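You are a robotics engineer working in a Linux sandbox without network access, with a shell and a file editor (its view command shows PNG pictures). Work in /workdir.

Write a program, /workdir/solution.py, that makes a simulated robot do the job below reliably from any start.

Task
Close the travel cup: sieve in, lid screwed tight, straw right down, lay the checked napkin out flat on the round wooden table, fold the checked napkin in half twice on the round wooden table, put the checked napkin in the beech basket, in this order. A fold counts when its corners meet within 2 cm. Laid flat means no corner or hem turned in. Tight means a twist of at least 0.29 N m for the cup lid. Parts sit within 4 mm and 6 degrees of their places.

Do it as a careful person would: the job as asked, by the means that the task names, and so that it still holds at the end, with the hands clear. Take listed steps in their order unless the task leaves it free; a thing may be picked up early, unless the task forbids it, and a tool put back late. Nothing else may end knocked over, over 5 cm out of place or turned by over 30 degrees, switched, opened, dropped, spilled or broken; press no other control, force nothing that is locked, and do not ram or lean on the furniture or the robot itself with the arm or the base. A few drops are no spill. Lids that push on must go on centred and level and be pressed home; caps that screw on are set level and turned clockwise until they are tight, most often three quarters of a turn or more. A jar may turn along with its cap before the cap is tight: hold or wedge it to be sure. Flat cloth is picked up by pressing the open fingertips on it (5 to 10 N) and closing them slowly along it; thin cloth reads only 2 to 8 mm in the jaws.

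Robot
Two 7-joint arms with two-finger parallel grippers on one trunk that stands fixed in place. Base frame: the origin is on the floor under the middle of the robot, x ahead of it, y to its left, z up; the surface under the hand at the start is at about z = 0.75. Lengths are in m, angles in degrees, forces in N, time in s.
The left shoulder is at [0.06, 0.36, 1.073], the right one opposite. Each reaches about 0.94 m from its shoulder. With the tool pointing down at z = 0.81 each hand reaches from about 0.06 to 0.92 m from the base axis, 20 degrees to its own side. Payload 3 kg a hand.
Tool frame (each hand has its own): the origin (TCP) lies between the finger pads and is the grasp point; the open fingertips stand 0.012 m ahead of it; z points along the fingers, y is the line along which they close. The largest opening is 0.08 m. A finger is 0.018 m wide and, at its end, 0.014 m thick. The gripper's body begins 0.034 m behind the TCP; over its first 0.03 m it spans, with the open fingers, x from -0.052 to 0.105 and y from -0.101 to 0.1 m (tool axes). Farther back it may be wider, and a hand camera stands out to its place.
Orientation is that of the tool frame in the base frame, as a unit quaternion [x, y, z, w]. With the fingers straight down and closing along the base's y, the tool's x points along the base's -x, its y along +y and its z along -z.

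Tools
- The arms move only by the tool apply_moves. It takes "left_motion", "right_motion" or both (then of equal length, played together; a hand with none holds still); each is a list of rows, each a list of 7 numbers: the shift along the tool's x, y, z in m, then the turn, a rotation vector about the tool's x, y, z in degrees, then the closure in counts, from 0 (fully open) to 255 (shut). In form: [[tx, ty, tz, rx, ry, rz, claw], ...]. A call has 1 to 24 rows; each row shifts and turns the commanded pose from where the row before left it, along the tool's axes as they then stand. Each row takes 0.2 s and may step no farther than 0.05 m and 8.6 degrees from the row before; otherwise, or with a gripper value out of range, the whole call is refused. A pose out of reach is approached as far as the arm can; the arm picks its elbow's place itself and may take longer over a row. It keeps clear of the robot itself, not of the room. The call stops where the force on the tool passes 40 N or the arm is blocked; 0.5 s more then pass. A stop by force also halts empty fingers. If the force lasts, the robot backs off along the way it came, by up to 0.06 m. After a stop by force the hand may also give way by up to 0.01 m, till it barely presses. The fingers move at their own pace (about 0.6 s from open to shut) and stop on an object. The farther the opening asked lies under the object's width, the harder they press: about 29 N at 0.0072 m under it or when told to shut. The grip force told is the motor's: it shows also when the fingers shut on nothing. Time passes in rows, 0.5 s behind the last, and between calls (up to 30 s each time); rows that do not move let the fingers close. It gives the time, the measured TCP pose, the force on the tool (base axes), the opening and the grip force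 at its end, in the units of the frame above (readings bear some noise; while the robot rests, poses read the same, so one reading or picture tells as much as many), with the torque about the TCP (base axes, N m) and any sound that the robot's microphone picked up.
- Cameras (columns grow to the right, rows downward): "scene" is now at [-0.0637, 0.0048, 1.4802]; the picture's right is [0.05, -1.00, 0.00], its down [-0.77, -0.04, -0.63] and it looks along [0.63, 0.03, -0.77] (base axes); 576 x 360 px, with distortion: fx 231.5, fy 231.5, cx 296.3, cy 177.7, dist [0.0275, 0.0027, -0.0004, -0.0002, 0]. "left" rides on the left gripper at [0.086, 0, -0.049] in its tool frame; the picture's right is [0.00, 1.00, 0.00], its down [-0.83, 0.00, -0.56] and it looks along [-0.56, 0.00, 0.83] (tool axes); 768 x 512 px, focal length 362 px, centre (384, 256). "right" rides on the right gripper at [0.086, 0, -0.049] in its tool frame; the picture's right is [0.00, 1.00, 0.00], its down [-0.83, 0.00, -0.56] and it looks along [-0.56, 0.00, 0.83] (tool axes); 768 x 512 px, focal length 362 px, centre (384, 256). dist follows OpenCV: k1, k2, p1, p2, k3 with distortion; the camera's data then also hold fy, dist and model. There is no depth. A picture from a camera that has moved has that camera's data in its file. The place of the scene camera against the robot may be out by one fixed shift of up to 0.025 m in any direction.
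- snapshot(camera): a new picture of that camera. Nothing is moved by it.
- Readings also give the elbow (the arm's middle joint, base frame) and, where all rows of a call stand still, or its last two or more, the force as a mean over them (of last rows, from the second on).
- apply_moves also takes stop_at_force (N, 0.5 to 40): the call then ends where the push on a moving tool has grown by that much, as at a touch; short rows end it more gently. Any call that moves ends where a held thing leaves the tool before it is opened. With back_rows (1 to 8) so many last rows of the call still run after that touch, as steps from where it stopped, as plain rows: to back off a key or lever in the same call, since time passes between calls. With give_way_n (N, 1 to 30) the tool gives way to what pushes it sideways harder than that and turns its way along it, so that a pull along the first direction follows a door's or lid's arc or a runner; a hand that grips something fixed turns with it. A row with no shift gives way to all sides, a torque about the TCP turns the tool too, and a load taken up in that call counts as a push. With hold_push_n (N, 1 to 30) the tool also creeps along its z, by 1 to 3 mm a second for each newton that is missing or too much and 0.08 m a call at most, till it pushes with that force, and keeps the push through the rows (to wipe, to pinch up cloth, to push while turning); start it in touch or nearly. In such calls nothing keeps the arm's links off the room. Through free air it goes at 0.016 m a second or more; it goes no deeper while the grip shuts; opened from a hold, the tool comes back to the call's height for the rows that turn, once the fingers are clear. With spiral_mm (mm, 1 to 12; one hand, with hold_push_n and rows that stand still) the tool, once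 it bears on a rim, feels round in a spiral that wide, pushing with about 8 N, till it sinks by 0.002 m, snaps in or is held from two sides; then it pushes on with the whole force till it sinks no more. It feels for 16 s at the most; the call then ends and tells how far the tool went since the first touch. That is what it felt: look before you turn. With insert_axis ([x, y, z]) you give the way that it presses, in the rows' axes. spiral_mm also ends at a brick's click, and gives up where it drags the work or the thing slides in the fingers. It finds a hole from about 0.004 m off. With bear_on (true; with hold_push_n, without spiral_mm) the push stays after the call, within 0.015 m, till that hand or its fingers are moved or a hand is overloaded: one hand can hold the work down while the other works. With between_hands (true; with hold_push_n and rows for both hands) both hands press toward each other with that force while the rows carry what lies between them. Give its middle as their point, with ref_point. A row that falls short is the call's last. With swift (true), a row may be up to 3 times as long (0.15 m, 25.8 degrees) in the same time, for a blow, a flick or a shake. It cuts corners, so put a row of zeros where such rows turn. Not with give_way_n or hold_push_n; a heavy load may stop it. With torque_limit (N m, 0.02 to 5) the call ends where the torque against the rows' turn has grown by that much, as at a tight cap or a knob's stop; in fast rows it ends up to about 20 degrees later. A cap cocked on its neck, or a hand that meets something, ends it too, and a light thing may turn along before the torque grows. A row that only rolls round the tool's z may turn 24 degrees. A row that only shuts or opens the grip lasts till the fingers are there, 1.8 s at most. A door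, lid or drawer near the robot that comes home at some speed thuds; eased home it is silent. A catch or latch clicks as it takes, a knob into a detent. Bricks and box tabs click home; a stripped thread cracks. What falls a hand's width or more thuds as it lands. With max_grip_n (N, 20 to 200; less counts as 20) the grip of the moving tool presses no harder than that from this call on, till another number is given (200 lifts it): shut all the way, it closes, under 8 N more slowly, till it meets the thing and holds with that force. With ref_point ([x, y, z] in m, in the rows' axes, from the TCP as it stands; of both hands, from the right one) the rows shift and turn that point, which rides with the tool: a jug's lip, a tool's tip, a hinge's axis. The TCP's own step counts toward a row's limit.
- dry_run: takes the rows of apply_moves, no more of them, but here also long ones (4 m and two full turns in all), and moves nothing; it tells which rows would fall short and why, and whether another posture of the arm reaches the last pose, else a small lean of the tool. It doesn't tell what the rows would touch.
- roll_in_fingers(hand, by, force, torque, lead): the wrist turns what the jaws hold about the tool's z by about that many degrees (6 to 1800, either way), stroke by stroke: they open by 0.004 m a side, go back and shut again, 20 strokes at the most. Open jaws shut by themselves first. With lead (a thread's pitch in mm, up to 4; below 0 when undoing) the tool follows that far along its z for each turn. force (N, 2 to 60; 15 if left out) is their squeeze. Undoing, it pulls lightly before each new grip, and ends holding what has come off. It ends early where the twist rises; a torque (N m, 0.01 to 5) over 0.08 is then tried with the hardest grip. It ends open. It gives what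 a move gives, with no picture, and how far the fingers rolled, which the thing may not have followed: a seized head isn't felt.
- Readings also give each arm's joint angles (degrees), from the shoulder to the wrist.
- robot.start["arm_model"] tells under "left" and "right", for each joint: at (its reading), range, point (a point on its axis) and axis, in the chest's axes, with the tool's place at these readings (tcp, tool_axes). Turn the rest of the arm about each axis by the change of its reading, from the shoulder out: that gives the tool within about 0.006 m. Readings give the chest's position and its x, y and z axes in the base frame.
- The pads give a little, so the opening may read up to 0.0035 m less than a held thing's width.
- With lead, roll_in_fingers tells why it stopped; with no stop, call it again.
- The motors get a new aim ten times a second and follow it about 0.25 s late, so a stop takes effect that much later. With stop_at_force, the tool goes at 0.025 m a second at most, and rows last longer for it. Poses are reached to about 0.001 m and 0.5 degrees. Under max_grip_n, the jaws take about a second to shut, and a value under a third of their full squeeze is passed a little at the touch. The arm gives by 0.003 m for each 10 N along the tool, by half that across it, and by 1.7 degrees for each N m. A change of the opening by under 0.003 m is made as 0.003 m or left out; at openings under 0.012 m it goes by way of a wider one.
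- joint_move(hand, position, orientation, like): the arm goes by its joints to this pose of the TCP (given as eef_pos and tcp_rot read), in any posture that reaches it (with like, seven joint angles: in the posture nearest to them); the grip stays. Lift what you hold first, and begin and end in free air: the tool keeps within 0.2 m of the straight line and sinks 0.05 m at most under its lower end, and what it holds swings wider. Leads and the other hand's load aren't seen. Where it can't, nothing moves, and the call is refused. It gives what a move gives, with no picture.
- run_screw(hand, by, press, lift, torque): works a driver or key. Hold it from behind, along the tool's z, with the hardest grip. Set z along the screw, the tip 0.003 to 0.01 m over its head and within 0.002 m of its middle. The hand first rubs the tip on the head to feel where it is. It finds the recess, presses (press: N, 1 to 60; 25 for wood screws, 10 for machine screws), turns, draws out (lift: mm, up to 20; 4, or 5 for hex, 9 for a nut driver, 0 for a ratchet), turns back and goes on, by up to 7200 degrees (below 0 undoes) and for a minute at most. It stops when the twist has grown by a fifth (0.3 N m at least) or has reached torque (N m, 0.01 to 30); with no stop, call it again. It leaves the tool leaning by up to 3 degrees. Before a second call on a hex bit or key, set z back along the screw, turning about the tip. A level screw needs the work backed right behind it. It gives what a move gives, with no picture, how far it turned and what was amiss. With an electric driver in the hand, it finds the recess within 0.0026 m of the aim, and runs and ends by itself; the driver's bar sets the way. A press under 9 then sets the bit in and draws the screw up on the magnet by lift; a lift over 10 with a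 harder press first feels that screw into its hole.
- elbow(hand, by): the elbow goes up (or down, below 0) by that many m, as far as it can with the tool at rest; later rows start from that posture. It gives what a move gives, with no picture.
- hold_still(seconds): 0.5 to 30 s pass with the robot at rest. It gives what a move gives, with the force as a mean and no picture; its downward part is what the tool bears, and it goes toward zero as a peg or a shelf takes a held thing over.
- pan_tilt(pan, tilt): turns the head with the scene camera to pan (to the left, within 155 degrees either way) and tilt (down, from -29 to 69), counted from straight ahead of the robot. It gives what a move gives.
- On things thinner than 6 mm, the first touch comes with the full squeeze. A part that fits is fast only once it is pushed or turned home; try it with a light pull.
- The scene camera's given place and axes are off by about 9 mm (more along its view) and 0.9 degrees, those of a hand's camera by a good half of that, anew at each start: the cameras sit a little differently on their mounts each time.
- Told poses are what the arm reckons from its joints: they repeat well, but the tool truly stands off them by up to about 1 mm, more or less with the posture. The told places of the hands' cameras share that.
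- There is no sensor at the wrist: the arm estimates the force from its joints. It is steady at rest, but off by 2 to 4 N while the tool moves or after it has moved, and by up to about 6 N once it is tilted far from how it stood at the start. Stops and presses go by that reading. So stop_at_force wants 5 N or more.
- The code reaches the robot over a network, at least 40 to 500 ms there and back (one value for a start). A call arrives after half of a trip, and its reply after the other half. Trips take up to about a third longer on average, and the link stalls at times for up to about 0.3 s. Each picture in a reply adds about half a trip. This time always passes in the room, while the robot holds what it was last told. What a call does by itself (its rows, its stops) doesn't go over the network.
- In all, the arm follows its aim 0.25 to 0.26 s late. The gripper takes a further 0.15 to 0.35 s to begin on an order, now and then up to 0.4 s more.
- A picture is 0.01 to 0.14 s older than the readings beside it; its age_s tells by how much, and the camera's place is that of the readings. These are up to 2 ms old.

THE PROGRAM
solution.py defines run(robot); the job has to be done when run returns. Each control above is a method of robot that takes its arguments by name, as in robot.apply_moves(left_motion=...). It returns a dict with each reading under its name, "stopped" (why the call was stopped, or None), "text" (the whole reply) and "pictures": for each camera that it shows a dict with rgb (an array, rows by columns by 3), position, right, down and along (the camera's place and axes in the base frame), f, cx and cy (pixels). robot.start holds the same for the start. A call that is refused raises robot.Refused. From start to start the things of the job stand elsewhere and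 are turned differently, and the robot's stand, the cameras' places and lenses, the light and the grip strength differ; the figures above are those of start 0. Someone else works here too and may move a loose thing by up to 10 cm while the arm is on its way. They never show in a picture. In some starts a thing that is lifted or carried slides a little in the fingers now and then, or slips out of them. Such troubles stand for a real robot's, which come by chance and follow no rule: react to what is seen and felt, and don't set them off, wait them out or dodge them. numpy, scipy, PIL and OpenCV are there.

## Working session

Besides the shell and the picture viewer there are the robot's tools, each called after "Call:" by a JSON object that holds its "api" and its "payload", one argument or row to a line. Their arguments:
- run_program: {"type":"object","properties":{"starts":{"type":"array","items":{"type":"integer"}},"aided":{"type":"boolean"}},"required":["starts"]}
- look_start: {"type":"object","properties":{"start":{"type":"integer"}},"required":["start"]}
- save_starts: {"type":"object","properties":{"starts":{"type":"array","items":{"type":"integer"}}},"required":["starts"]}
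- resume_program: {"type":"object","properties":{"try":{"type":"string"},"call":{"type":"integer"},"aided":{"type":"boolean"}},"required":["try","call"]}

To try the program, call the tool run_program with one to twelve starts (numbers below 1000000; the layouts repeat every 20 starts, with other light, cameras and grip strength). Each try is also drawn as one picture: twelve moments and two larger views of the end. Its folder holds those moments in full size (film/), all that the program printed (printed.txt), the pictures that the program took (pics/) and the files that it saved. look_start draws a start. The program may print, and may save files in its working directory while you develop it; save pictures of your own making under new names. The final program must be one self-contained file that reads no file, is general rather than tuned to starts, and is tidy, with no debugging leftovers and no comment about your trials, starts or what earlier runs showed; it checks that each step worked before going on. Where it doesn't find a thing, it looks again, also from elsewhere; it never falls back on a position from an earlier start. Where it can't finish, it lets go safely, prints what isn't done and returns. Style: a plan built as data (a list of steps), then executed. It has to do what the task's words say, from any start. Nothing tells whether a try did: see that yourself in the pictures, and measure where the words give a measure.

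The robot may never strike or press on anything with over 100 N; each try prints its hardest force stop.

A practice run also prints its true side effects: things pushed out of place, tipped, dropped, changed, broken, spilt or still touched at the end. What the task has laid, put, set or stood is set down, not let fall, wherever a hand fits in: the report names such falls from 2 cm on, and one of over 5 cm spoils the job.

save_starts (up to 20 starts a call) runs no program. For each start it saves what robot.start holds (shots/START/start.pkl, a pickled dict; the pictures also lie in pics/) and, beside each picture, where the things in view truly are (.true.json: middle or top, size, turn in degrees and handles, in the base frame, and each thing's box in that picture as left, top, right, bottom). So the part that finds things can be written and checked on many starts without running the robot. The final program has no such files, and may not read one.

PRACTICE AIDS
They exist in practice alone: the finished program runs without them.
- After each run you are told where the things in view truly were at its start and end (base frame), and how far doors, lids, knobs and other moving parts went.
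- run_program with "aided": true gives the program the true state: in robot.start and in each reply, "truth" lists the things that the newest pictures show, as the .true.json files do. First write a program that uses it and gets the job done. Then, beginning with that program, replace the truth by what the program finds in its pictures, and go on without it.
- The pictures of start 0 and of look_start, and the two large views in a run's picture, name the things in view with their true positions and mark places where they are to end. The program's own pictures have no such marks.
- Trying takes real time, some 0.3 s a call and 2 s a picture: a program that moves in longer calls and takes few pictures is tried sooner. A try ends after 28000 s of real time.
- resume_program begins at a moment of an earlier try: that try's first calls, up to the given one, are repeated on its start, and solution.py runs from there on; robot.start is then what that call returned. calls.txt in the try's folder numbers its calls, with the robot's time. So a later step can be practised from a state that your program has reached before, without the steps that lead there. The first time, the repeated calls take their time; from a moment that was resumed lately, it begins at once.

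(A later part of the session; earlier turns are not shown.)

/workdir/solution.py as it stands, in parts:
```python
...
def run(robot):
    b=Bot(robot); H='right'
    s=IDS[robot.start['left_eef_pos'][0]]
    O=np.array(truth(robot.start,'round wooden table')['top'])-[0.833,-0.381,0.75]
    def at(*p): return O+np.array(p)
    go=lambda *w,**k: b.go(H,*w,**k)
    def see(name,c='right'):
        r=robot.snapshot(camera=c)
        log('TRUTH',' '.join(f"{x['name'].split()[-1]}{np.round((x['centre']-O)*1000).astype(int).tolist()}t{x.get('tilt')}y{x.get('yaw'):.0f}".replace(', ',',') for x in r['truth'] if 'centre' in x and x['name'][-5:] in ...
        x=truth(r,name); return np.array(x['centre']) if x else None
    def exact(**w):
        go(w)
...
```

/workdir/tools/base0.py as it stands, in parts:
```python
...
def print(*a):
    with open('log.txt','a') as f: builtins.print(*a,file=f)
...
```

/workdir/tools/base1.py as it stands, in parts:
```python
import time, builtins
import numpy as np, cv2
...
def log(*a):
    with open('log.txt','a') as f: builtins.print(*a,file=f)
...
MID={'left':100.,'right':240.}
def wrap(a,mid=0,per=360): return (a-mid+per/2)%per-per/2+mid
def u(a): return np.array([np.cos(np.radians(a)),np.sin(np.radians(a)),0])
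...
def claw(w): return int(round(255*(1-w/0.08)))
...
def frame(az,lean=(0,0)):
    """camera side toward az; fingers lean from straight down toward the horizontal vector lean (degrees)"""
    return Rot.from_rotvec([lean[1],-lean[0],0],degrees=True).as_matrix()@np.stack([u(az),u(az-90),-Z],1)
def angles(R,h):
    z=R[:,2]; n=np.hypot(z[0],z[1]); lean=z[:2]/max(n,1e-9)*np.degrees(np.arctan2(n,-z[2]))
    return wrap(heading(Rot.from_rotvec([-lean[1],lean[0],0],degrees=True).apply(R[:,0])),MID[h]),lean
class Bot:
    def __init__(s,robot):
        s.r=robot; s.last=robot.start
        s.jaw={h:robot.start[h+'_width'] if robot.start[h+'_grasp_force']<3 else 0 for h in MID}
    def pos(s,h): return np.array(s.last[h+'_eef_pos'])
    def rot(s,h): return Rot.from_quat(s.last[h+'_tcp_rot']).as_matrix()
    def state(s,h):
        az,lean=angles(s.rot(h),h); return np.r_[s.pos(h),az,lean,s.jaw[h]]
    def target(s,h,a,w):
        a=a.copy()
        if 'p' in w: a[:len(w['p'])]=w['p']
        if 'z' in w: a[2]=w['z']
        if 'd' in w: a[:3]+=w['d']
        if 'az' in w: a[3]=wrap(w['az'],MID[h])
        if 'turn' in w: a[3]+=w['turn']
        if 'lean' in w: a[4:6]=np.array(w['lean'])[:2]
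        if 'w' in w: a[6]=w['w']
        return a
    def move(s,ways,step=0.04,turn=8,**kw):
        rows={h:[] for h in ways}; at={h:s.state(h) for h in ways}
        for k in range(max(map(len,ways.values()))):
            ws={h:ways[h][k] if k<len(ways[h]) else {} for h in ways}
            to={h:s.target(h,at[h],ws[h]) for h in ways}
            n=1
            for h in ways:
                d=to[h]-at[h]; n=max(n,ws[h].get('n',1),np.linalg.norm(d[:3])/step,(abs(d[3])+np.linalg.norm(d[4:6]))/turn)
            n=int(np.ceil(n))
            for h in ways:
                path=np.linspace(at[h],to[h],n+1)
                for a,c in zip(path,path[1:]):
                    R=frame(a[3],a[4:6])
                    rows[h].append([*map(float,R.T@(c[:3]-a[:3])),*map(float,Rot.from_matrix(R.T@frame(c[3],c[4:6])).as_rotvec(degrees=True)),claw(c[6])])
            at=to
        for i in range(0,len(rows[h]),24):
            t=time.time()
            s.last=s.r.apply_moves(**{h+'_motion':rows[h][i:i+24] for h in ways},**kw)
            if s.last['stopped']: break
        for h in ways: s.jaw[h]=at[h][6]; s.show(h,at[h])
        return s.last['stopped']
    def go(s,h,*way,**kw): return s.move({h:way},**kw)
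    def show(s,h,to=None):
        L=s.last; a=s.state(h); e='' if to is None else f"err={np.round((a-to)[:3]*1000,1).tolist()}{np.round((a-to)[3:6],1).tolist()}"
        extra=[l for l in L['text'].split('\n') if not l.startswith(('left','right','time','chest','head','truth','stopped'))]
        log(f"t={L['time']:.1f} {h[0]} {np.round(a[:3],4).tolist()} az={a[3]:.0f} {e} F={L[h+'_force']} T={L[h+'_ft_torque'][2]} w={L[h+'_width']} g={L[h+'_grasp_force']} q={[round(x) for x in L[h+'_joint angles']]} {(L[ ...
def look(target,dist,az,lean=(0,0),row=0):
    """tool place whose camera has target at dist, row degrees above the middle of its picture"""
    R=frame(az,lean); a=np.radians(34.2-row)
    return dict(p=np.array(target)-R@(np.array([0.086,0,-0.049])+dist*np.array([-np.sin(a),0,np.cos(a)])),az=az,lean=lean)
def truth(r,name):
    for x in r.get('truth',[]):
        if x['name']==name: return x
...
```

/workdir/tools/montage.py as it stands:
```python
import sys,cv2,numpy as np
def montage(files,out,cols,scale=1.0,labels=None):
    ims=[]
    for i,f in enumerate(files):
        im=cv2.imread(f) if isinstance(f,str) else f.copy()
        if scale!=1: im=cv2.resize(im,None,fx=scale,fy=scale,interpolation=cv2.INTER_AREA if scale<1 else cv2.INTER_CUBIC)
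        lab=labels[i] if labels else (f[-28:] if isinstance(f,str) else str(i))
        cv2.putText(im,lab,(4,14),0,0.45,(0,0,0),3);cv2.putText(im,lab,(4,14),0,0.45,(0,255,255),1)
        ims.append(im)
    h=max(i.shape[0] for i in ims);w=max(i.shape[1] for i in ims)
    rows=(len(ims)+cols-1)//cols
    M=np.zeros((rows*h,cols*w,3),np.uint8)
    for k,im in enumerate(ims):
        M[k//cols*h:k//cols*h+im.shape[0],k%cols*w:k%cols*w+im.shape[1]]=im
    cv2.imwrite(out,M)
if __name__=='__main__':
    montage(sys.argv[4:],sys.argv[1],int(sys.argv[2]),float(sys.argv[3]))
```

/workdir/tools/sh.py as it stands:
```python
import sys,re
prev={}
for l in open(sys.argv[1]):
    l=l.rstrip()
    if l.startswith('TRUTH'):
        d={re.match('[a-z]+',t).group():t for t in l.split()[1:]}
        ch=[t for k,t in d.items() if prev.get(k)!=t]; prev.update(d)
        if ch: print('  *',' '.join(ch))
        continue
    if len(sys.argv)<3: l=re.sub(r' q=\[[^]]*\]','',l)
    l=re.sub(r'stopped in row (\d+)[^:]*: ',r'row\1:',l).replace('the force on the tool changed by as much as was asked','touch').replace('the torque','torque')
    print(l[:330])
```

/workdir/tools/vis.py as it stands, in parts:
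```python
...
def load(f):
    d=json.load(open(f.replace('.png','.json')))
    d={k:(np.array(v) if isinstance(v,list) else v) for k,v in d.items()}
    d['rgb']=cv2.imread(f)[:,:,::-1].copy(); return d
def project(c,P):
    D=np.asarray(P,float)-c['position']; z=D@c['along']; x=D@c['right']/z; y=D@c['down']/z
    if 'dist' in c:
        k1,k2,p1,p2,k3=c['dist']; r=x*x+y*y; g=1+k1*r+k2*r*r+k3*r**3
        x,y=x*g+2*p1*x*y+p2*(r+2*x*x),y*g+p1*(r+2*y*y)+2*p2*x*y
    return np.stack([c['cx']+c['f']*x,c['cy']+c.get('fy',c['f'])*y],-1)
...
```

View /workdir/tmp/m.png

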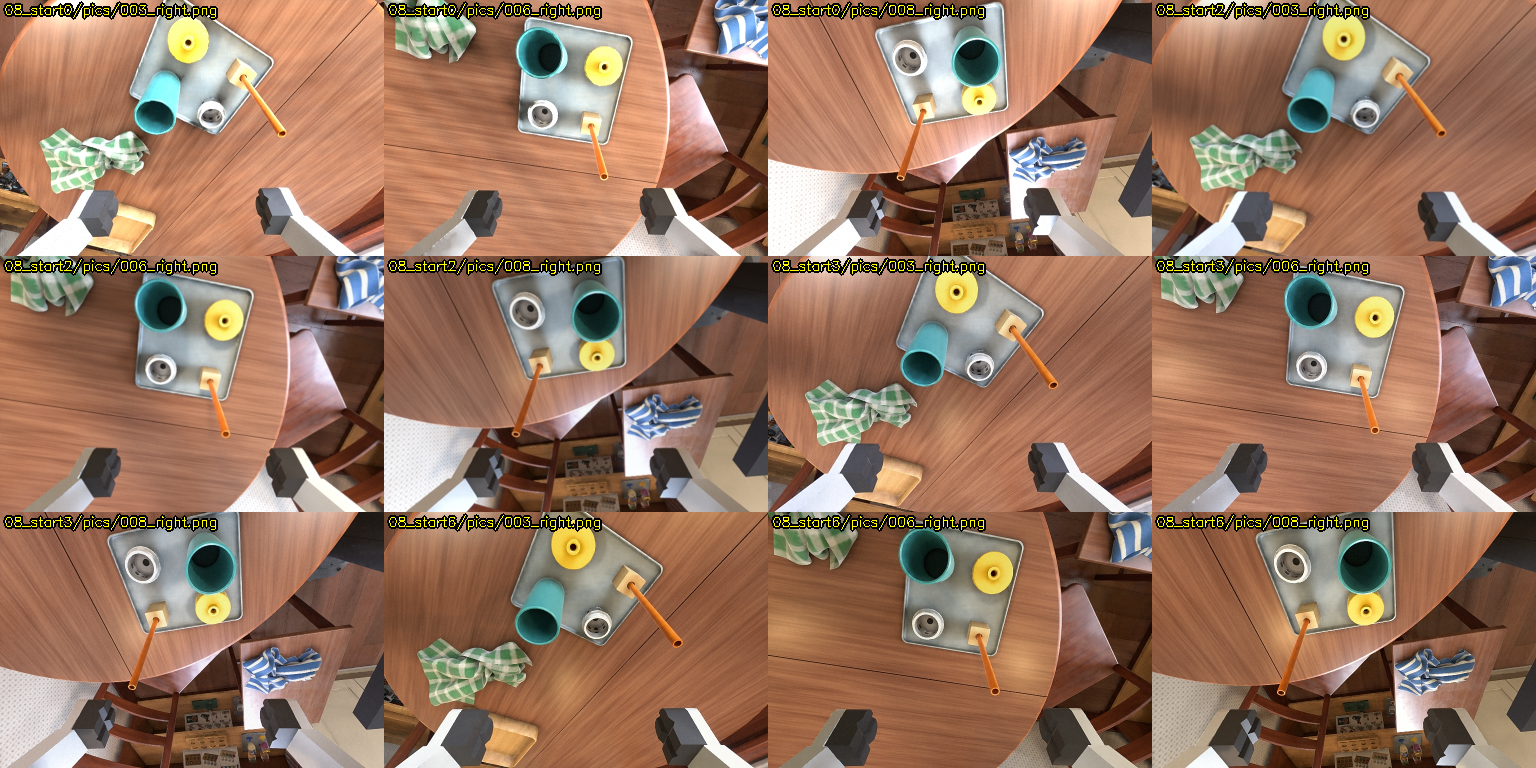

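```bash
cd /workdir && cat > tmp/cal.py <<'EOF'
import sys,glob,pickle,time,itertools; sys.path.insert(0,'/workdir/tools')
from vis import *
from scipy.spatial.transform import Rotation as Rot
from scipy.optimize import least_squares
def axes(c): return np.stack([c['right'],c['down'],c['along']],1)
def fixed(c,x):
    A=axes(c); B=A@Rot.from_rotvec(x[3:6]).as_matrix()
    return dict(c,position=c['position']+A@x[:3],right=B[:,0],down=B[:,1],along=B[:,2])
def rays(c,uv):
    d=np.c_[(np.asarray(uv)+0.5-[c['cx'],c['cy']])/c['f'],np.ones(len(uv))]@axes(c).T
    return d/np.linalg.norm(d,axis=1)[:,None]
def calibrate(cs):
    sift=cv2.SIFT_create(3000,contrastThreshold=0.008,edgeThreshold=20,enable_precise_upscale=True)
    F=[]
    for c in cs:
        k,d=sift.detectAndCompute(cv2.cvtColor(c['rgb'],cv2.COLOR_RGB2GRAY),None); F.append((np.array([p.pt for p in k]),np.sqrt(d/d.sum(1)[:,None])))
    def miss(x,pairs):
        v=[fixed(c,x) for c in cs]; out=[]
        for i,j,a,b in pairs:
            t=v[j]['position']-v[i]['position']; p,q=rays(v[i],a),rays(v[j],b); n,m=np.cross(t,p),np.cross(t,q)
            out.append(362*(n*q).sum(1)/np.sqrt((n*n).sum(1)+(m*m).sum(1)))
        return np.concatenate(out)
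    pairs=[]
    for i,j in itertools.combinations(range(len(cs)),2):
        m=[p for p,q in cv2.BFMatcher().knnMatch(F[i][1],F[j][1],k=2) if p.distance<0.8*q.distance]
        a,b=F[i][0][[p.queryIdx for p in m]],F[j][0][[p.trainIdx for p in m]]
        ok=(np.abs(miss(np.zeros(6),[(i,j,a,b)]))<25)&(np.linalg.norm(a-b,axis=1)>5)
        pairs.append((i,j,a[ok],b[ok]))
    x=np.zeros(6); prior=np.array([0.005]*3+[0.01]*3)
    for scale in (4,1.5,0.6):
        r=least_squares(lambda x:np.r_[miss(x,pairs),0.3*x/prior],x,loss='cauchy',f_scale=scale,x_scale=prior); x=r.x
    e=miss(x,pairs); good=np.abs(e)<1.5
    sd=np.sqrt(np.diag(np.linalg.inv(r.jac.T@r.jac)))*0.5
    return x,[len(p[2]) for p in pairs],good.sum(),np.median(np.abs(e[good])),sd
def bore(c,P):
    uv=project(c,P)-0.5; x0,y0=(uv-16).astype(int)
    if min(x0,y0)<0: return None
    g=c['rgb'][y0:y0+33,x0:x0+33].astype(float).sum(2)
    m=(g<0.5*np.median(g)).astype(np.uint8); n,lab,st,ce=cv2.connectedComponentsWithStats(m)
    if n<2: return None
    return ce[1+np.argmax(st[1:,4])]+[x0,y0]
def tri(cs,uvs):
    A=np.zeros((3,3));b=np.zeros(3)
    for c,p in zip(cs,uvs):
        if p is None: continue
        d=rays(c,[p])[0]; M=np.eye(3)-np.outer(d,d); A+=M; b+=M@c['position']
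    return np.linalg.solve(A,b)
if __name__=='__main__':
  for s in (0,2,3,6):
    cs=[load(f) for f in sorted(glob.glob(f'runs/008_start{s}/pics/*_right.png'))[1:6]]
    t=time.time(); x,n,g,e,sd=calibrate(cs[:4]); print(s,cs[0]['f'],x*1000,n,g,round(e,2),sd*1000,round(time.time()-t,1))
    for v in (cs[:4],[fixed(c,x) for c in cs[:4]]):
        P=np.array([.611,-.054,.794]); uv=[bore(c,P) for c in v]; Q=tri(v,uv); print('   lid',(Q-P)*1000,[np.round(project(c,Q)-0.5-p,1).tolist() for c,p in zip(v,uv) if p is not None])
EOF
python3 tmp/cal.py; python3 - <<'EOF'
import pickle,numpy as np
from scipy.spatial.transform import Rotation as Rot
np.set_printoptions(precision=4,suppress=True,linewidth=170)
for s in range(0,20,2):
    d=pickle.load(open(f'/workdir/shots/{s}/start.pkl','rb')); o=[]
    for h in('left','right'):
        c=d['pictures'][h]; R=Rot.from_quat(d[h+'_tcp_rot']).as_matrix(); o+=[R.T@(np.array(c['position'])-d[h+'_eef_pos']),R.T@c['along'],c['f']]
    print(s,*o,[k for k in c if k not in('rgb','position','right','down','along','f')],c['cx'],c['cy'])
EOF
```

```text
0 362.5 [ 2.0147 -0.5621 -0.7012  5.3002  6.378  -4.7324] [81, 25, 30, 84, 80, 143] 294 0.38 [0.2366 2.2088 8.0433 0.9506 1.663  3.201 ] 0.9
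   lid [ 1.7571 -3.7836  9.1405] [[5.3, 3.1], [5.2, -1.8], [2.6, 0.2], [4.1, -3.1]]
   lid [-0.3036 -2.1855  0.6106] [[-0.4, 0.8], [1.4, -0.7], [-0.3, 0.0], [0.1, -0.8]]
2 362.5 [-0.887  -2.7988  5.9756 -1.6786 -0.1654 -0.5749] [117, 43, 50, 98, 117, 151] 348 0.34 [ 0.2749  3.3554 12.281   0.9519  1.6838  3.0566] 0.9
   lid [0.0515 1.1137 1.1732] [[-1.2, -0.1], [-0.7, -1.0], [-0.7, 0.4], [-1.3, -0.2]]
   lid [ 0.5845  0.1623 -1.1278] [[0.3, 0.1], [0.1, -0.2], [0.2, 0.1], [0.1, -0.2]]
3 362.5 [ 3.2985  1.1178  0.7017 -9.4865 -5.5067  7.0949] [76, 25, 27, 91, 89, 123] 272 0.29 [0.2011 2.2406 7.9635 0.9684 1.4028 2.8015] 0.9
   lid [ -2.1324   0.9856 -15.8219] [[3.3, 0.6], [1.5, 4.2], [2.5, -1.4], [3.7, 1.4]]
   lid [-0.5581  0.1282 -1.3198] [[0.3, 0.3], [0.4, -0.2], [0.1, -0.1], [0.1, -0.0]]
6 362.5 [ 2.557   3.4587  0.3195 -1.0676 -7.4223  7.6439] [87, 34, 39, 87, 78, 104] 266 0.31 [0.178  2.2845 8.0592 0.7735 1.2997 2.6096] 0.9
   lid [ -3.4683   3.4776 -16.8562] [[1.1, -0.3], [-0.1, 3.7], [1.0, -1.3], [1.7, 2.0]]
   lid [-1.6729  2.41   -3.3273] [[0.1, -0.1], [-0.2, -0.0], [-0.3, -0.1], [-0.1, 0.4]]
0 [ 0.086   0.0001 -0.0489] [-0.5623 -0.0019  0.8269] 362.5 [ 0.0866  0.     -0.0491] [-0.5623 -0.0023  0.827 ] 362.5 ['cx', 'cy', 'age_s'] 384.0 256.0
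2 [ 0.0856  0.0005 -0.0489] [-0.5616 -0.001   0.8274] 362.5 [ 0.0866  0.0005 -0.0491] [-0.5629 -0.0011  0.8265] 362.5 ['cx', 'cy', 'age_s'] 384.0 256.0
4 [ 0.0861 -0.0001 -0.0489] [-0.5631  0.0011  0.8264] 362.5 [ 0.0865 -0.0004 -0.0491] [-0.5624  0.0005  0.8268] 362.5 ['cx', 'cy', 'age_s'] 384.0 256.0
6 [ 0.086  -0.0004 -0.0485] [-0.5615 -0.0004  0.8275] 362.5 [ 0.0854 -0.0006 -0.0495] [-0.5609 -0.0001  0.8278] 362.5 ['cx', 'cy', 'age_s'] 384.0 256.0
8 [ 0.0858  0.     -0.0489] [-0.5606 -0.0011  0.8281] 362.5 [ 0.0854  0.0005 -0.0489] [-0.5616 -0.0005  0.8274] 362.5 ['cx', 'cy', 'age_s'] 384.0 256.0
10 [ 0.0864  0.     -0.049 ] [-0.5634 -0.0014  0.8263] 362.5 [ 0.0858 -0.0003 -0.0492] [-0.5628 -0.0012  0.8265] 362.5 ['cx', 'cy', 'age_s'] 384.0 256.0
12 [ 0.0863  0.0003 -0.0487] [-0.5627 -0.0012  0.8266] 362.5 [ 0.0865 -0.0003 -0.0491] [-0.563  -0.0013  0.8265] 362.5 ['cx', 'cy', 'age_s'] 384.0 256.0
14 [ 0.0858 -0.0004 -0.0488] [-0.5615 -0.0019  0.8274] 362.5 [ 0.0855 -0.0001 -0.0493] [-0.562  -0.0015  0.8271] 362.5 ['cx', 'cy', 'age_s'] 384.0 256.0
16 [ 0.0861  0.0001 -0.0488] [-0.563  -0.0001  0.8265] 362.5 [ 0.0865  0.0001 -0.0491] [-0.5628  0.0002  0.8267] 362.5 ['cx', 'cy', 'age_s'] 384.0 256.0
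18 [ 0.0861 -0.0002 -0.0489] [-0.5626 -0.0018  0.8268] 362.5 [ 0.0857 -0.0005 -0.0491] [-0.5619 -0.0013  0.8272] 362.5 ['cx', 'cy', 'age_s'] 384.0 256.0
```

```bash
cd /workdir && python3 - <<'EOF'
s=open('tools/base1.py').read()
a=s.index('class Bot:'); b=s.index('def look(')
s=s[:a]+'''class Bot:
    def __init__(s,robot):
        s.r=robot; s.last=robot.start
        s.aim={h:np.r_[s.seen(h),robot.start[h+'_width'] if robot.start[h+'_grasp_force']<3 else 0] for h in MID}
    def pos(s,h): return np.array(s.last[h+'_eef_pos'])
    def rot(s,h): return Rot.from_quat(s.last[h+'_tcp_rot']).as_matrix()
    def width(s,h): return s.last[h+'_width']
    def seen(s,h):
        az,lean=angles(s.rot(h),h); return np.r_[s.pos(h),az,lean]
    def target(s,h,a,w):
        a=a.copy()
        if 'p' in w: a[:len(w['p'])]=w['p']
        if 'z' in w: a[2]=w['z']
        if 'd' in w: a[:3]+=w['d']
        if 'az' in w: a[3]=wrap(w['az'],MID[h])
        if 'turn' in w: a[3]+=w['turn']
        if 'lean' in w: a[4:6]=np.array(w['lean'])[:2]
        if 'w' in w: a[6]=w['w']
        return a
    def move(s,ways,step=0.04,turn=8,**kw):
        path={h:[s.aim[h]] for h in ways}
        for k in range(max(map(len,ways.values()))):
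            ws={h:ways[h][k] if k<len(ways[h]) else {} for h in ways}
            to={h:s.target(h,path[h][-1],ws[h]) for h in ways}
            n=1
            for h in ways:
                d=to[h]-path[h][-1]; n=max(n,ws[h].get('n',1),np.linalg.norm(d[:3])/step,(abs(d[3])+np.linalg.norm(d[4:6]))/turn)
            n=int(np.ceil(n-1e-6))
            for h in ways: path[h]+=list(np.linspace(path[h][-1],to[h],n+1)[1:])
        def row(a,c):
            R=frame(a[3],a[4:6])
            return [*map(float,R.T@(c[:3]-a[:3])),*map(float,Rot.from_matrix(R.T@frame(c[3],c[4:6])).as_rotvec(degrees=True)),claw(c[6])]
        for i in range(0,len(path[h])-1,24):
            part={h:path[h][i:i+25] for h in ways}
            s.last=s.r.apply_moves(**{h+'_motion':list(map(row,p,p[1:])) for h,p in part.items()},**kw)
            stop=s.last['stopped']
            for h,p in part.items():
                now=s.seen(h); aim=p[-1].copy()
                if stop:
                    k=min(int(re.search(r'row (\\d+)',stop).group(1)),len(p)-1) if re.search(r'row (\\d+)',stop) else len(p)-1
                    aim=p[k].copy(); d=(p[k]-p[k-1])[:3]
                    if "row's line" in stop and d@d>0: aim+=(p[k]-p[k-1])*np.r_[np.ones(6),0]*((now[:3]-aim[:3])@d)/(d@d)
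                    else: aim[:6]=now
                elif 'hold_push_n' in kw: aim[:3]+=frame(aim[3],aim[4:6])[:,2]*((now[:3]-aim[:3])@frame(aim[3],aim[4:6])[:,2]+0.0003*kw['hold_push_n'])
                elif np.linalg.norm(s.last[h+'_force'])<5:
                    if np.abs(now[:3]-aim[:3]).max()>0.0016: aim[:3]=now[:3]
                    if np.abs(now[3:]-aim[3:6]).max()>1: aim[3:6]=now[3:]
                s.aim[h]=aim
            if stop: break
        for h in ways: s.show(h,path[h][-1])
        return stop
    def go(s,h,*way,**kw): return s.move({h:way},**kw)
    def swing(s,h,w,like=None):
        a=s.target(h,s.aim[h],w)
        s.last=s.r.joint_move(hand=h,position=list(map(float,a[:3])),orientation=list(map(float,Rot.from_matrix(frame(a[3],a[4:6])).as_quat())),**({'like':like} if like else {}))
        s.aim[h][:6]=a[:6]; s.show(h,a)
    def show(s,h,to=None):
        L=s.last; a=s.seen(h); e='' if to is None else f"e={np.round((a-to[:6])[:3]*1000,1).tolist()}{np.round((a-to[:6])[3:6],1).tolist()}"
        extra=[l for l in L['text'].split('\\n') if not l.startswith(('left','right','time','chest','head','truth','stopped'))]
        log(f"t={L['time']:.1f} {h[0]} {np.round(a[:3],4).tolist()} az={a[3]:.0f} {e} F={L[h+'_force']} T={L[h+'_ft_torque'][2]} w={L[h+'_width']} g={L[h+'_grasp_force']} q={[round(x) for x in L[h+'_joint angles']]} {(L['stopped'] or '').split('; the commanded')[0][:200]} {str(extra)[:400] if extra else ''}".replace(', ',','))
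SHOULDER={'left':np.array([0.06,0.36,1.073]),'right':np.array([0.06,-0.36,1.073])}
def spare_reach(h,p,R):
    d=p-0.207*R[:,2]-SHOULDER[h]; along=d@R[:,2]
    return 0.719-np.hypot(along,np.sqrt(d@d-along**2)-0.088)
def hand_boxes(w):
    y=w/2
    return np.array([[-.031,.031,-.102,.102,-.11,-.034],[-.053,0,-.019,.019,-.085,-.043],[.068,.106,-.016,.016,-.075,-.034],[0,.08,-.008,.008,-.10,-.05],
      [-.05,.05,-.05,.05,-.3,-.1],[-.01,.01,y,y+.015,-.01,.012],[-.01,.01,-y-.015,-y,-.01,.012],[-.012,.012,y,y+.026,-.034,-.008],[-.012,.012,-y-.026,-y,-.034,-.008]])
def clearance(points,p,R,w):
    q=((points-p)@R)[:,None,:]; B=hand_boxes(w)
    return np.linalg.norm(np.maximum(np.maximum(B[:,0::2]-q,q-B[:,1::2]),0),axis=2).min()
def post(xy,r,z0,z1):
    return np.array([[*(xy[:2]+r*u(a)[:2]),z] for a in range(0,360,20 if r>0.01 else 90) for z in np.arange(z1,z0,-0.01)])
def best_grasp(h,p,w,points,rise,like=240):
    best=None
    for tilt in (0,4,-4,8,-8,12,-12,18,-18,25,-25):
        for az in np.arange(MID[h]-135,MID[h]+136,5):
            lean=tilt*u(az)[:2]; R=frame(az,lean)
            if min(spare_reach(h,p+d*Z,R) for d in (0,rise))<0.004: continue
            c=min(clearance(points,p+d*Z,R,w) for d in np.arange(0,0.2,0.02))
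            score=min(c,0.014)-0.0008*abs(tilt)-1e-5*abs(az-like)
            if best is None or score>best[0]: best=score,c,az,lean
        if best and best[1]>0.008 and tilt<=0: break
    return best[1:]
'''+s[b:]
s=s.replace('import time, builtins','import time, builtins, re')
open('tools/base1.py','w').write(s)
EOF
cat > tmp/e9.py <<'EOF'
def run(robot):
    b=Bot(robot); H='right'; t0=time.time()
    O=np.array(truth(robot.start,'round wooden table')['top'])-[0.833,-0.381,0.75]
    def at(*p): return O+np.array(p)
    say=lambda *a: builtins.print(*a,end='; ')
    go=lambda *w,**k: b.go(H,*w,**k)
    W={}; tilt={}
    def note(r):
        for x in r['truth']:
            k=x['name'].split()[-1]
            if k in('cup','sieve','lid','straw','tray'): W[k]=np.array(x['centre']); tilt[k]=x['tilt']
        log('TRUTH',' '.join(f"{x['name'].split()[-1]}{np.round((x['centre']-O)*1000).astype(int).tolist()}t{x.get('tilt')}y{x.get('yaw'):.0f}".replace(', ',',') for x in r['truth'] if x['name'].split()[-1] in W))
    def see(c='right'):
        r=robot.snapshot(camera=c); note(r); p=r['pictures'][c]; R=b.rot(H)
        if c==H: log('MOUNT',R.T@(np.array(p['position'])-b.pos(H)),R.T@p['along'],b.last[H+'_eef_pos'],b.last[H+'_tcp_rot'])
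    note(robot.start)
    SIZE={'cup':(0.027,0.06),'sieve':(0.027,0.02),'lid':(0.031,0.02),'straw':(0.004,0.095)}
    def others(k): return np.vstack([post(W[j],r,W[j][2]-h,W[j][2]+h) for j,(r,h) in SIZE.items() if j!=k]+([post(block,0.02,0.75,0.794)] if k!='straw' else []))
    block=W['straw'].copy()
    def pick(k,dz,w,held,grip,top,like):
        for n in range(4):
            if tilt[k]>10: say(k,'lies',tilt[k],W[k]-O); see('scene'); raise StopIteration
            P=W[k].copy(); c,az,lean=best_grasp(H,P+dz*Z,w,others(k),0.045 if k=='straw' else 0.15,like); log('GRASP',k,c,az,lean)
            safe=max(0.95,P[2]+SIZE[k][1]+0.022)
            go(dict(z=max(b.aim[H][2],0.97)) if b.aim[H][2]<0.965 else {},dict(p=P[:2],z=safe,az=az,lean=lean,w=w)); see()
            def moved():
                d=np.linalg.norm((W[k]-P)[:2])
                if d>0.003: say(k,'moved',np.round((W[k]-P)*1000),'at z',b.pos(H)[2])
                return d>0.003
            if moved(): continue
            if k!='straw':
                stop=go(dict(z=P[2]+SIZE[k][1]+0.025)); see()
                if moved() or stop: continue
            stop=go(dict(z=P[2]+dz),stop_at_force=7); see()
            if moved() or stop: say(stop); continue
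            go(dict(w=0),max_grip_n=grip)
            if abs(b.width(H)-held)>0.003: say(k,'width',b.width(H)); go(dict(w=w)); go(dict(z=0.97)); see(); continue
            stop=go(dict(d=0.045*Z),step=0.015) or (go(dict(z=top)) if k!='straw' else go(dict(p=0.7*P[:2]+0.3*W['cup'][:2],z=1.02),dict(p=0.5*P[:2]+0.5*W['cup'][:2],z=top)))
            if not stop: see(); stop=go(dict(p=W['cup'][:2],az=like if k=='lid' else az,lean=np.linalg.norm(lean)*np.sign(lean@u(az)[:2])*u(like if k=='lid' else az)))
            if not stop and b.width(H)>0.002: return
            say(k,'lost at',b.pos(H)-O); go(dict(w=0.08)); go(look(at(0.64,-0.1,0.8),0.29,200,(0,0),15)); see(); see('scene'); say('now',W[k]-O,tilt[k])
        raise StopIteration
    def over(k,z):
        see(); off=W[k]-b.pos(H); say(k,'off',np.round(off*1000),tilt[k]); go(dict(p=(W['cup']-off)[:2],z=z)); see()
        if np.linalg.norm((W[k]-W['cup'])[:2])>0.0025: say('again',np.round((W[k]-W['cup'])*1000)); go(dict(d=(W['cup']-W[k])*[1,1,0]))
    try:
        b.go('left',dict(p=at(0.45,0.2,1.05)))
        for tgt,dist,az,t in(((0.62,-0.1,0.8),0.29,115,0),((0.62,-0.24,0.8),0.29,115,0),((0.6,-0.3,0.78),0.25,200,-20),((0.62,-0.14,0.8),0.29,200,-20),((0.55,-0.2,0.8),0.33,200,10),((0.62,-0.1,0.8),0.29,290,0),((0.56,-0.26,0.78),0.29,300,0),((0.62,-0.16,0.8),0.3,350,-10)):
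            go(look(at(*tgt),dist,az,t*u(az)[:2],15)); see()
        pick('sieve',0.0205,0.07,0.0453,20,0.94,320); over('sieve',0.925)
        go(dict(z=0.87),step=0.01,stop_at_force=7); say('z',b.pos(H)[2])
        go(dict(w=0.07)); go(dict(z=0.97)); see()
        pick('lid',0.005,0.08,0.0603,200,0.95,350); over('lid',0.925)
        go(dict(z=0.87),step=0.01,stop_at_force=7); say('z',b.pos(H)[2]); go(dict(w=0.08)); see()
        C=W['cup']*[1,1,0]+0.818*Z; az=-10
        b.go('left',dict(p=at(0.47,0.12,1.0),az=60,lean=85*u(60)),dict(p=C-0.12*u(az)+[0,0.05,0.08],az=az,lean=90*u(az)),dict(p=C-0.07*u(az))); see('left')
        stop=b.go('left',dict(p=C),stop_at_force=7); see('left'); see('scene')
        if stop or np.linalg.norm(b.pos('left')-C)>0.004: say('left short',b.pos('left')-C,stop); raise StopIteration
        b.go('left',dict(w=0),max_grip_n=200); see(); say('hold',b.width('left'),b.last['left_grasp_force'])
        z=b.pos(H)[2]
        for k in range(9):
            go(dict(p=W['lid'][:2],z=z,az=380,lean=(0,0)),turn=15); go(dict(w=0))
            done=go(dict(turn=-60,d=-0.0007*Z),turn=3,torque_limit=0.45); z=b.pos(H)[2]; b.show('left'); see()
            if done:
                say('stroke',k,b.last[H+'_ft_torque'][2],done[:90])
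                for lim in (0.15,0.15):
                    go(dict(turn=-8),turn=1,torque_limit=lim); b.show('left'); see()
            go(dict(w=0.08))
            if done: break
        go(dict(z=1.0)); b.go('left',dict(w=0.08)); b.go('left',dict(p=C-0.08*u(az)),dict(p=C-0.13*u(az)+0.07*Z)); see()
        pick('straw',0.076,0.04,0.0074,20,1.10,200); over('straw',1.09); see('left')
        go(dict(z=0.92),step=0.01,stop_at_force=8); say('z',b.pos(H)[2])
        go(dict(w=0.05)); go(dict(d=0.07*Z)); see()
    except StopIteration: say('gave up')
EOF
cat tools/base1.py tmp/e9.py > solution.py; python3 -m py_compile solution.py; sed -i "s/    if l.startswith('TRUTH'):/    if l.startswith('MOUNT'): continue\n    if l.startswith('TRUTH'):/" tools/sh.py; python3 - <<'EOF'
import sys,time; sys.path.insert(0,'/workdir/tools')
from base1 import *
SIZE={'cup':(0.027,0.06),'sieve':(0.027,0.02),'lid':(0.031,0.02),'straw':(0.004,0.095)}
for O in ((0,0,0),(.05,.1,0),(.1,0,0)):
    W={k:np.array(v)+O for k,v in dict(cup=(.611,-.141,.814),sieve=(.708,-.143,.773),lid=(.611,-.054,.774),straw=(.711,-.056,.849)).items()}
    for k,dz,w,like in (('sieve',.0205,.07,320),('lid',.005,.08,350),('straw',.076,.04,200)):
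        t=time.time(); pts=np.vstack([post(W[j],r,W[j][2]-h,W[j][2]+h) for j,(r,h) in SIZE.items() if j!=k])
        print(O,k,best_grasp('right',W[k]+dz*Z,w,pts,0.045 if k=='straw' else .15,like),round(time.time()-t,1)); W[k]=W['cup']+0.06*Z
EOF
```

```text
(0, 0, 0) sieve (np.float64(0.015545771506874053), np.float64(320.0), array([ 0., -0.])) 0.1
(0, 0, 0) lid (np.float64(0.011322473028608317), np.float64(120.0), array([ 4.    , -6.9282])) 0.4
(0, 0, 0) straw (np.float64(0.0650796099201549), np.float64(200.0), array([-0., -0.])) 0.1
(0.05, 0.1, 0) sieve (np.float64(0.015545771506874053), np.float64(320.0), array([ 0., -0.])) 0.1
(0.05, 0.1, 0) lid (np.float64(0.011322473028608324), np.float64(120.0), array([ 4.    , -6.9282])) 0.4
(0.05, 0.1, 0) straw (np.float64(0.057595167960466265), np.float64(200.0), array([3.7588, 1.3681])) 0.0
(0.1, 0, 0) sieve (np.float64(0.015545771506874053), np.float64(320.0), array([ 0., -0.])) 0.1
(0.1, 0, 0) lid (np.float64(0.011322473028608317), np.float64(120.0), array([ 4.    , -6.9282])) 0.4
(0.1, 0, 0) straw (np.float64(0.057595167960466265), np.float64(200.0), array([3.7588, 1.3681])) 0.0
```

```bash
cd /workdir && python3 - <<'EOF'
s=open('tools/base1.py').read()
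s=s.replace("[-.05,.05,-.05,.05,-.3,-.1],","[-.046,.046,-.02,.02,-.3,-.1],[-.036,.036,-.036,.036,-.3,-.1],[-.02,.02,-.046,.046,-.3,-.1],").replace("best[1]>0.008 and","best[1]>0.006 and")
open('tools/base1.py','w').write(s)
EOF
cat tools/base1.py tmp/e9.py > solution.py; python3 -m py_compile solution.py
```

```text
(no output)
```

Call:
{"api": "run_program", "payload": {
  "starts": [0,2,1,15],
  "aided": true
}}

```text
start 0: the program ran to its end; ended at 148 s after 111 calls; force stops 0; side effects: none; picture: runs/009_start0/film.png
truly, at the start (base frame, m): travel cup middle [0.611, -0.141, 0.814], turned -90.0 degrees; pip sieve middle [0.708, -0.143, 0.773], turned -90.0 degrees; drinking straw middle [0.711, -0.056, 0.849], turned -90.0 degrees; cup lid middle [0.611, -0.054, 0.774], turned -90.0 degrees; checked napkin middle [0.548, -0.379, 0.767], its own corners [[0.65, -0.32, 0.752], [0.642, -0.41, 0.751], [0.563, -0.534, 0.751], [0.457, -0.339, 0.752]], 32% lying open; round wooden table top [0.833, -0.381, 0.75], turned -90.0 degrees; beech basket inside top [0.651, -0.656, 0.755], turned -90.0 degrees; cup tray middle [0.656, -0.101, 0.772], turned -90.0 degrees
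truly, at the end (base frame, m): travel cup middle [0.61, -0.14, 0.814], turned -91.0 degrees; drinking straw middle [0.609, -0.14, 0.853], turned -90.0 degrees; cup lid middle [0.61, -0.14, 0.883], turned 46.0 degrees; checked napkin middle [0.548, -0.379, 0.767], its own corners [[0.65, -0.32, 0.752], [0.642, -0.41, 0.751], [0.563, -0.534, 0.751], [0.457, -0.339, 0.752]], 32% lying open; round wooden table top [0.833, -0.381, 0.75], turned -90.0 degrees; beech basket inside top [0.651, -0.656, 0.755], turned -90.0 degrees; cup tray middle [0.656, -0.101, 0.772], turned -90.0 degrees
sieve off [  0.   0. -20.] 0; z 0.8901; lid off [ 1.  0. -8.] 0; z 0.8939; hold 0.052 28.5; stroke 4 -0.1 stopped in row 7 (right hand): the torque grew by the amount asked; the commanded pose is ; straw off [ -0.  -0. -76.] 0; z 0.929;

start 2: the program ran to its end; ended at 158 s after 121 calls; force stops 0; side effects: none; picture: runs/009_start2/film.png
truly, at the start (base frame, m): travel cup middle [0.611, -0.141, 0.814], turned -90.0 degrees; pip sieve middle [0.708, -0.143, 0.773], turned -90.0 degrees; drinking straw middle [0.711, -0.056, 0.849], turned -90.0 degrees; cup lid middle [0.611, -0.054, 0.774], turned -90.0 degrees; checked napkin middle [0.548, -0.379, 0.767], its own corners [[0.65, -0.32, 0.752], [0.642, -0.41, 0.751], [0.563, -0.534, 0.751], [0.457, -0.339, 0.752]], 32% lying open; round wooden table top [0.833, -0.381, 0.75], turned -90.0 degrees; beech basket inside top [0.651, -0.656, 0.755], turned -90.0 degrees; cup tray middle [0.656, -0.101, 0.772], turned -90.0 degrees
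truly, at the end (base frame, m): travel cup middle [0.61, -0.14, 0.814], turned -91.0 degrees; drinking straw middle [0.609, -0.14, 0.853], turned -89.0 degrees; cup lid middle [0.61, -0.14, 0.883], turned 47.0 degrees; checked napkin middle [0.548, -0.379, 0.767], its own corners [[0.65, -0.32, 0.752], [0.642, -0.41, 0.751], [0.563, -0.534, 0.751], [0.457, -0.339, 0.752]], 32% lying open; round wooden table top [0.833, -0.381, 0.75], turned -90.0 degrees; beech basket inside top [0.651, -0.656, 0.755], turned -90.0 degrees; cup tray middle [0.656, -0.101, 0.772], turned -90.0 degrees
sieve width 0.0512; sieve off [ -0.  -1. -20.] 0; z 0.8897; lid off [ 0.  0. -5.] 0; z 0.8908; hold 0.0521 36.1; stroke 4 -0.03 stopped in row 7 (right hand): the torque grew by the amount asked; the commanded pose is ; straw off [  1.   1. -77.] 0; z 0.9294;

start 1: the program ran to its end; ended at 155 s after 111 calls; force stops 0; side effects: none; picture: runs/009_start1/film.png
truly, at the start (base frame, m): travel cup middle [0.661, -0.041, 0.814], turned -90.0 degrees; pip sieve middle [0.758, -0.043, 0.773], turned -90.0 degrees; drinking straw middle [0.761, 0.044, 0.849], turned -90.0 degrees; cup lid middle [0.661, 0.046, 0.774], turned -90.0 degrees; checked napkin middle [0.598, -0.279, 0.767], its own corners [[0.7, -0.22, 0.752], [0.692, -0.31, 0.751], [0.613, -0.434, 0.751], [0.507, -0.239, 0.752]], 32% lying open; round wooden table top [0.883, -0.281, 0.75], turned -90.0 degrees; beech basket inside top [0.701, -0.556, 0.755], turned -90.0 degrees; cup tray middle [0.706, -0.001, 0.772], turned -90.0 degrees
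truly, at the end (base frame, m): travel cup middle [0.663, -0.027, 0.814], turned -92.0 degrees; drinking straw middle [0.662, -0.027, 0.853], turned -89.0 degrees; cup lid middle [0.663, -0.027, 0.883], turned 49.0 degrees; checked napkin middle [0.598, -0.279, 0.767], its own corners [[0.7, -0.22, 0.752], [0.692, -0.31, 0.751], [0.613, -0.434, 0.751], [0.507, -0.239, 0.752]], 32% lying open; round wooden table top [0.883, -0.281, 0.75], turned -90.0 degrees; beech basket inside top [0.701, -0.556, 0.755], turned -90.0 degrees; cup tray middle [0.706, -0.001, 0.772], turned -90.0 degrees
sieve off [  0.  -0. -21.] 0; z 0.8905; lid off [ 0. -0. -5.] 0; z 0.8909; hold 0.0522 30.5; stroke 4 -0.2 stopped in row 8 (right hand): the torque grew by the amount asked; the commanded pose is ; straw off [  0.  -1. -76.] 0; z 0.9293;

start 15: the program ran to its end; ended at 177 s after 111 calls; force stops 0; side effects: none; picture: runs/009_start15/film.png
truly, at the start (base frame, m): travel cup middle [0.711, -0.141, 0.814], turned -90.0 degrees; pip sieve middle [0.808, -0.143, 0.773], turned -90.0 degrees; drinking straw middle [0.811, -0.056, 0.849], turned -90.0 degrees; cup lid middle [0.711, -0.054, 0.774], turned -90.0 degrees; checked napkin middle [0.648, -0.379, 0.767], its own corners [[0.75, -0.32, 0.752], [0.742, -0.41, 0.751], [0.663, -0.534, 0.751], [0.557, -0.339, 0.752]], 32% lying open; round wooden table top [0.933, -0.381, 0.75], turned -90.0 degrees; beech basket inside top [0.751, -0.656, 0.755], turned -90.0 degrees; cup tray middle [0.756, -0.101, 0.772], turned -90.0 degrees; blue striped towel middle [0.505, 0.299, 0.619], its own corners [[0.395, 0.35, 0.601], [0.428, 0.234, 0.601], [0.59, 0.3, 0.638], [0.619, 0.356, 0.603]], 25%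 lying open
truly, at the end (base frame, m): travel cup middle [0.711, -0.141, 0.814], turned -91.0 degrees; drinking straw middle [0.71, -0.141, 0.853], turned -89.0 degrees; cup lid middle [0.711, -0.141, 0.883], turned 45.0 degrees; checked napkin middle [0.648, -0.379, 0.767], its own corners [[0.75, -0.32, 0.752], [0.742, -0.41, 0.751], [0.663, -0.534, 0.751], [0.557, -0.339, 0.752]], 32% lying open; round wooden table top [0.933, -0.381, 0.75], turned -90.0 degrees; beech basket inside top [0.751, -0.656, 0.755], turned -90.0 degrees; cup tray middle [0.756, -0.101, 0.772], turned -90.0 degrees
sieve off [  0.  -0. -21.] 0; z 0.8902; lid off [ 0.  1. -6.] 0; z 0.8904; hold 0.0518 36.1; stroke 4 -0.14 stopped in row 9 (right hand): the torque grew by the amount asked; the commanded pose is ; straw off [  0.   1. -75.] 0; z 0.9286;
```

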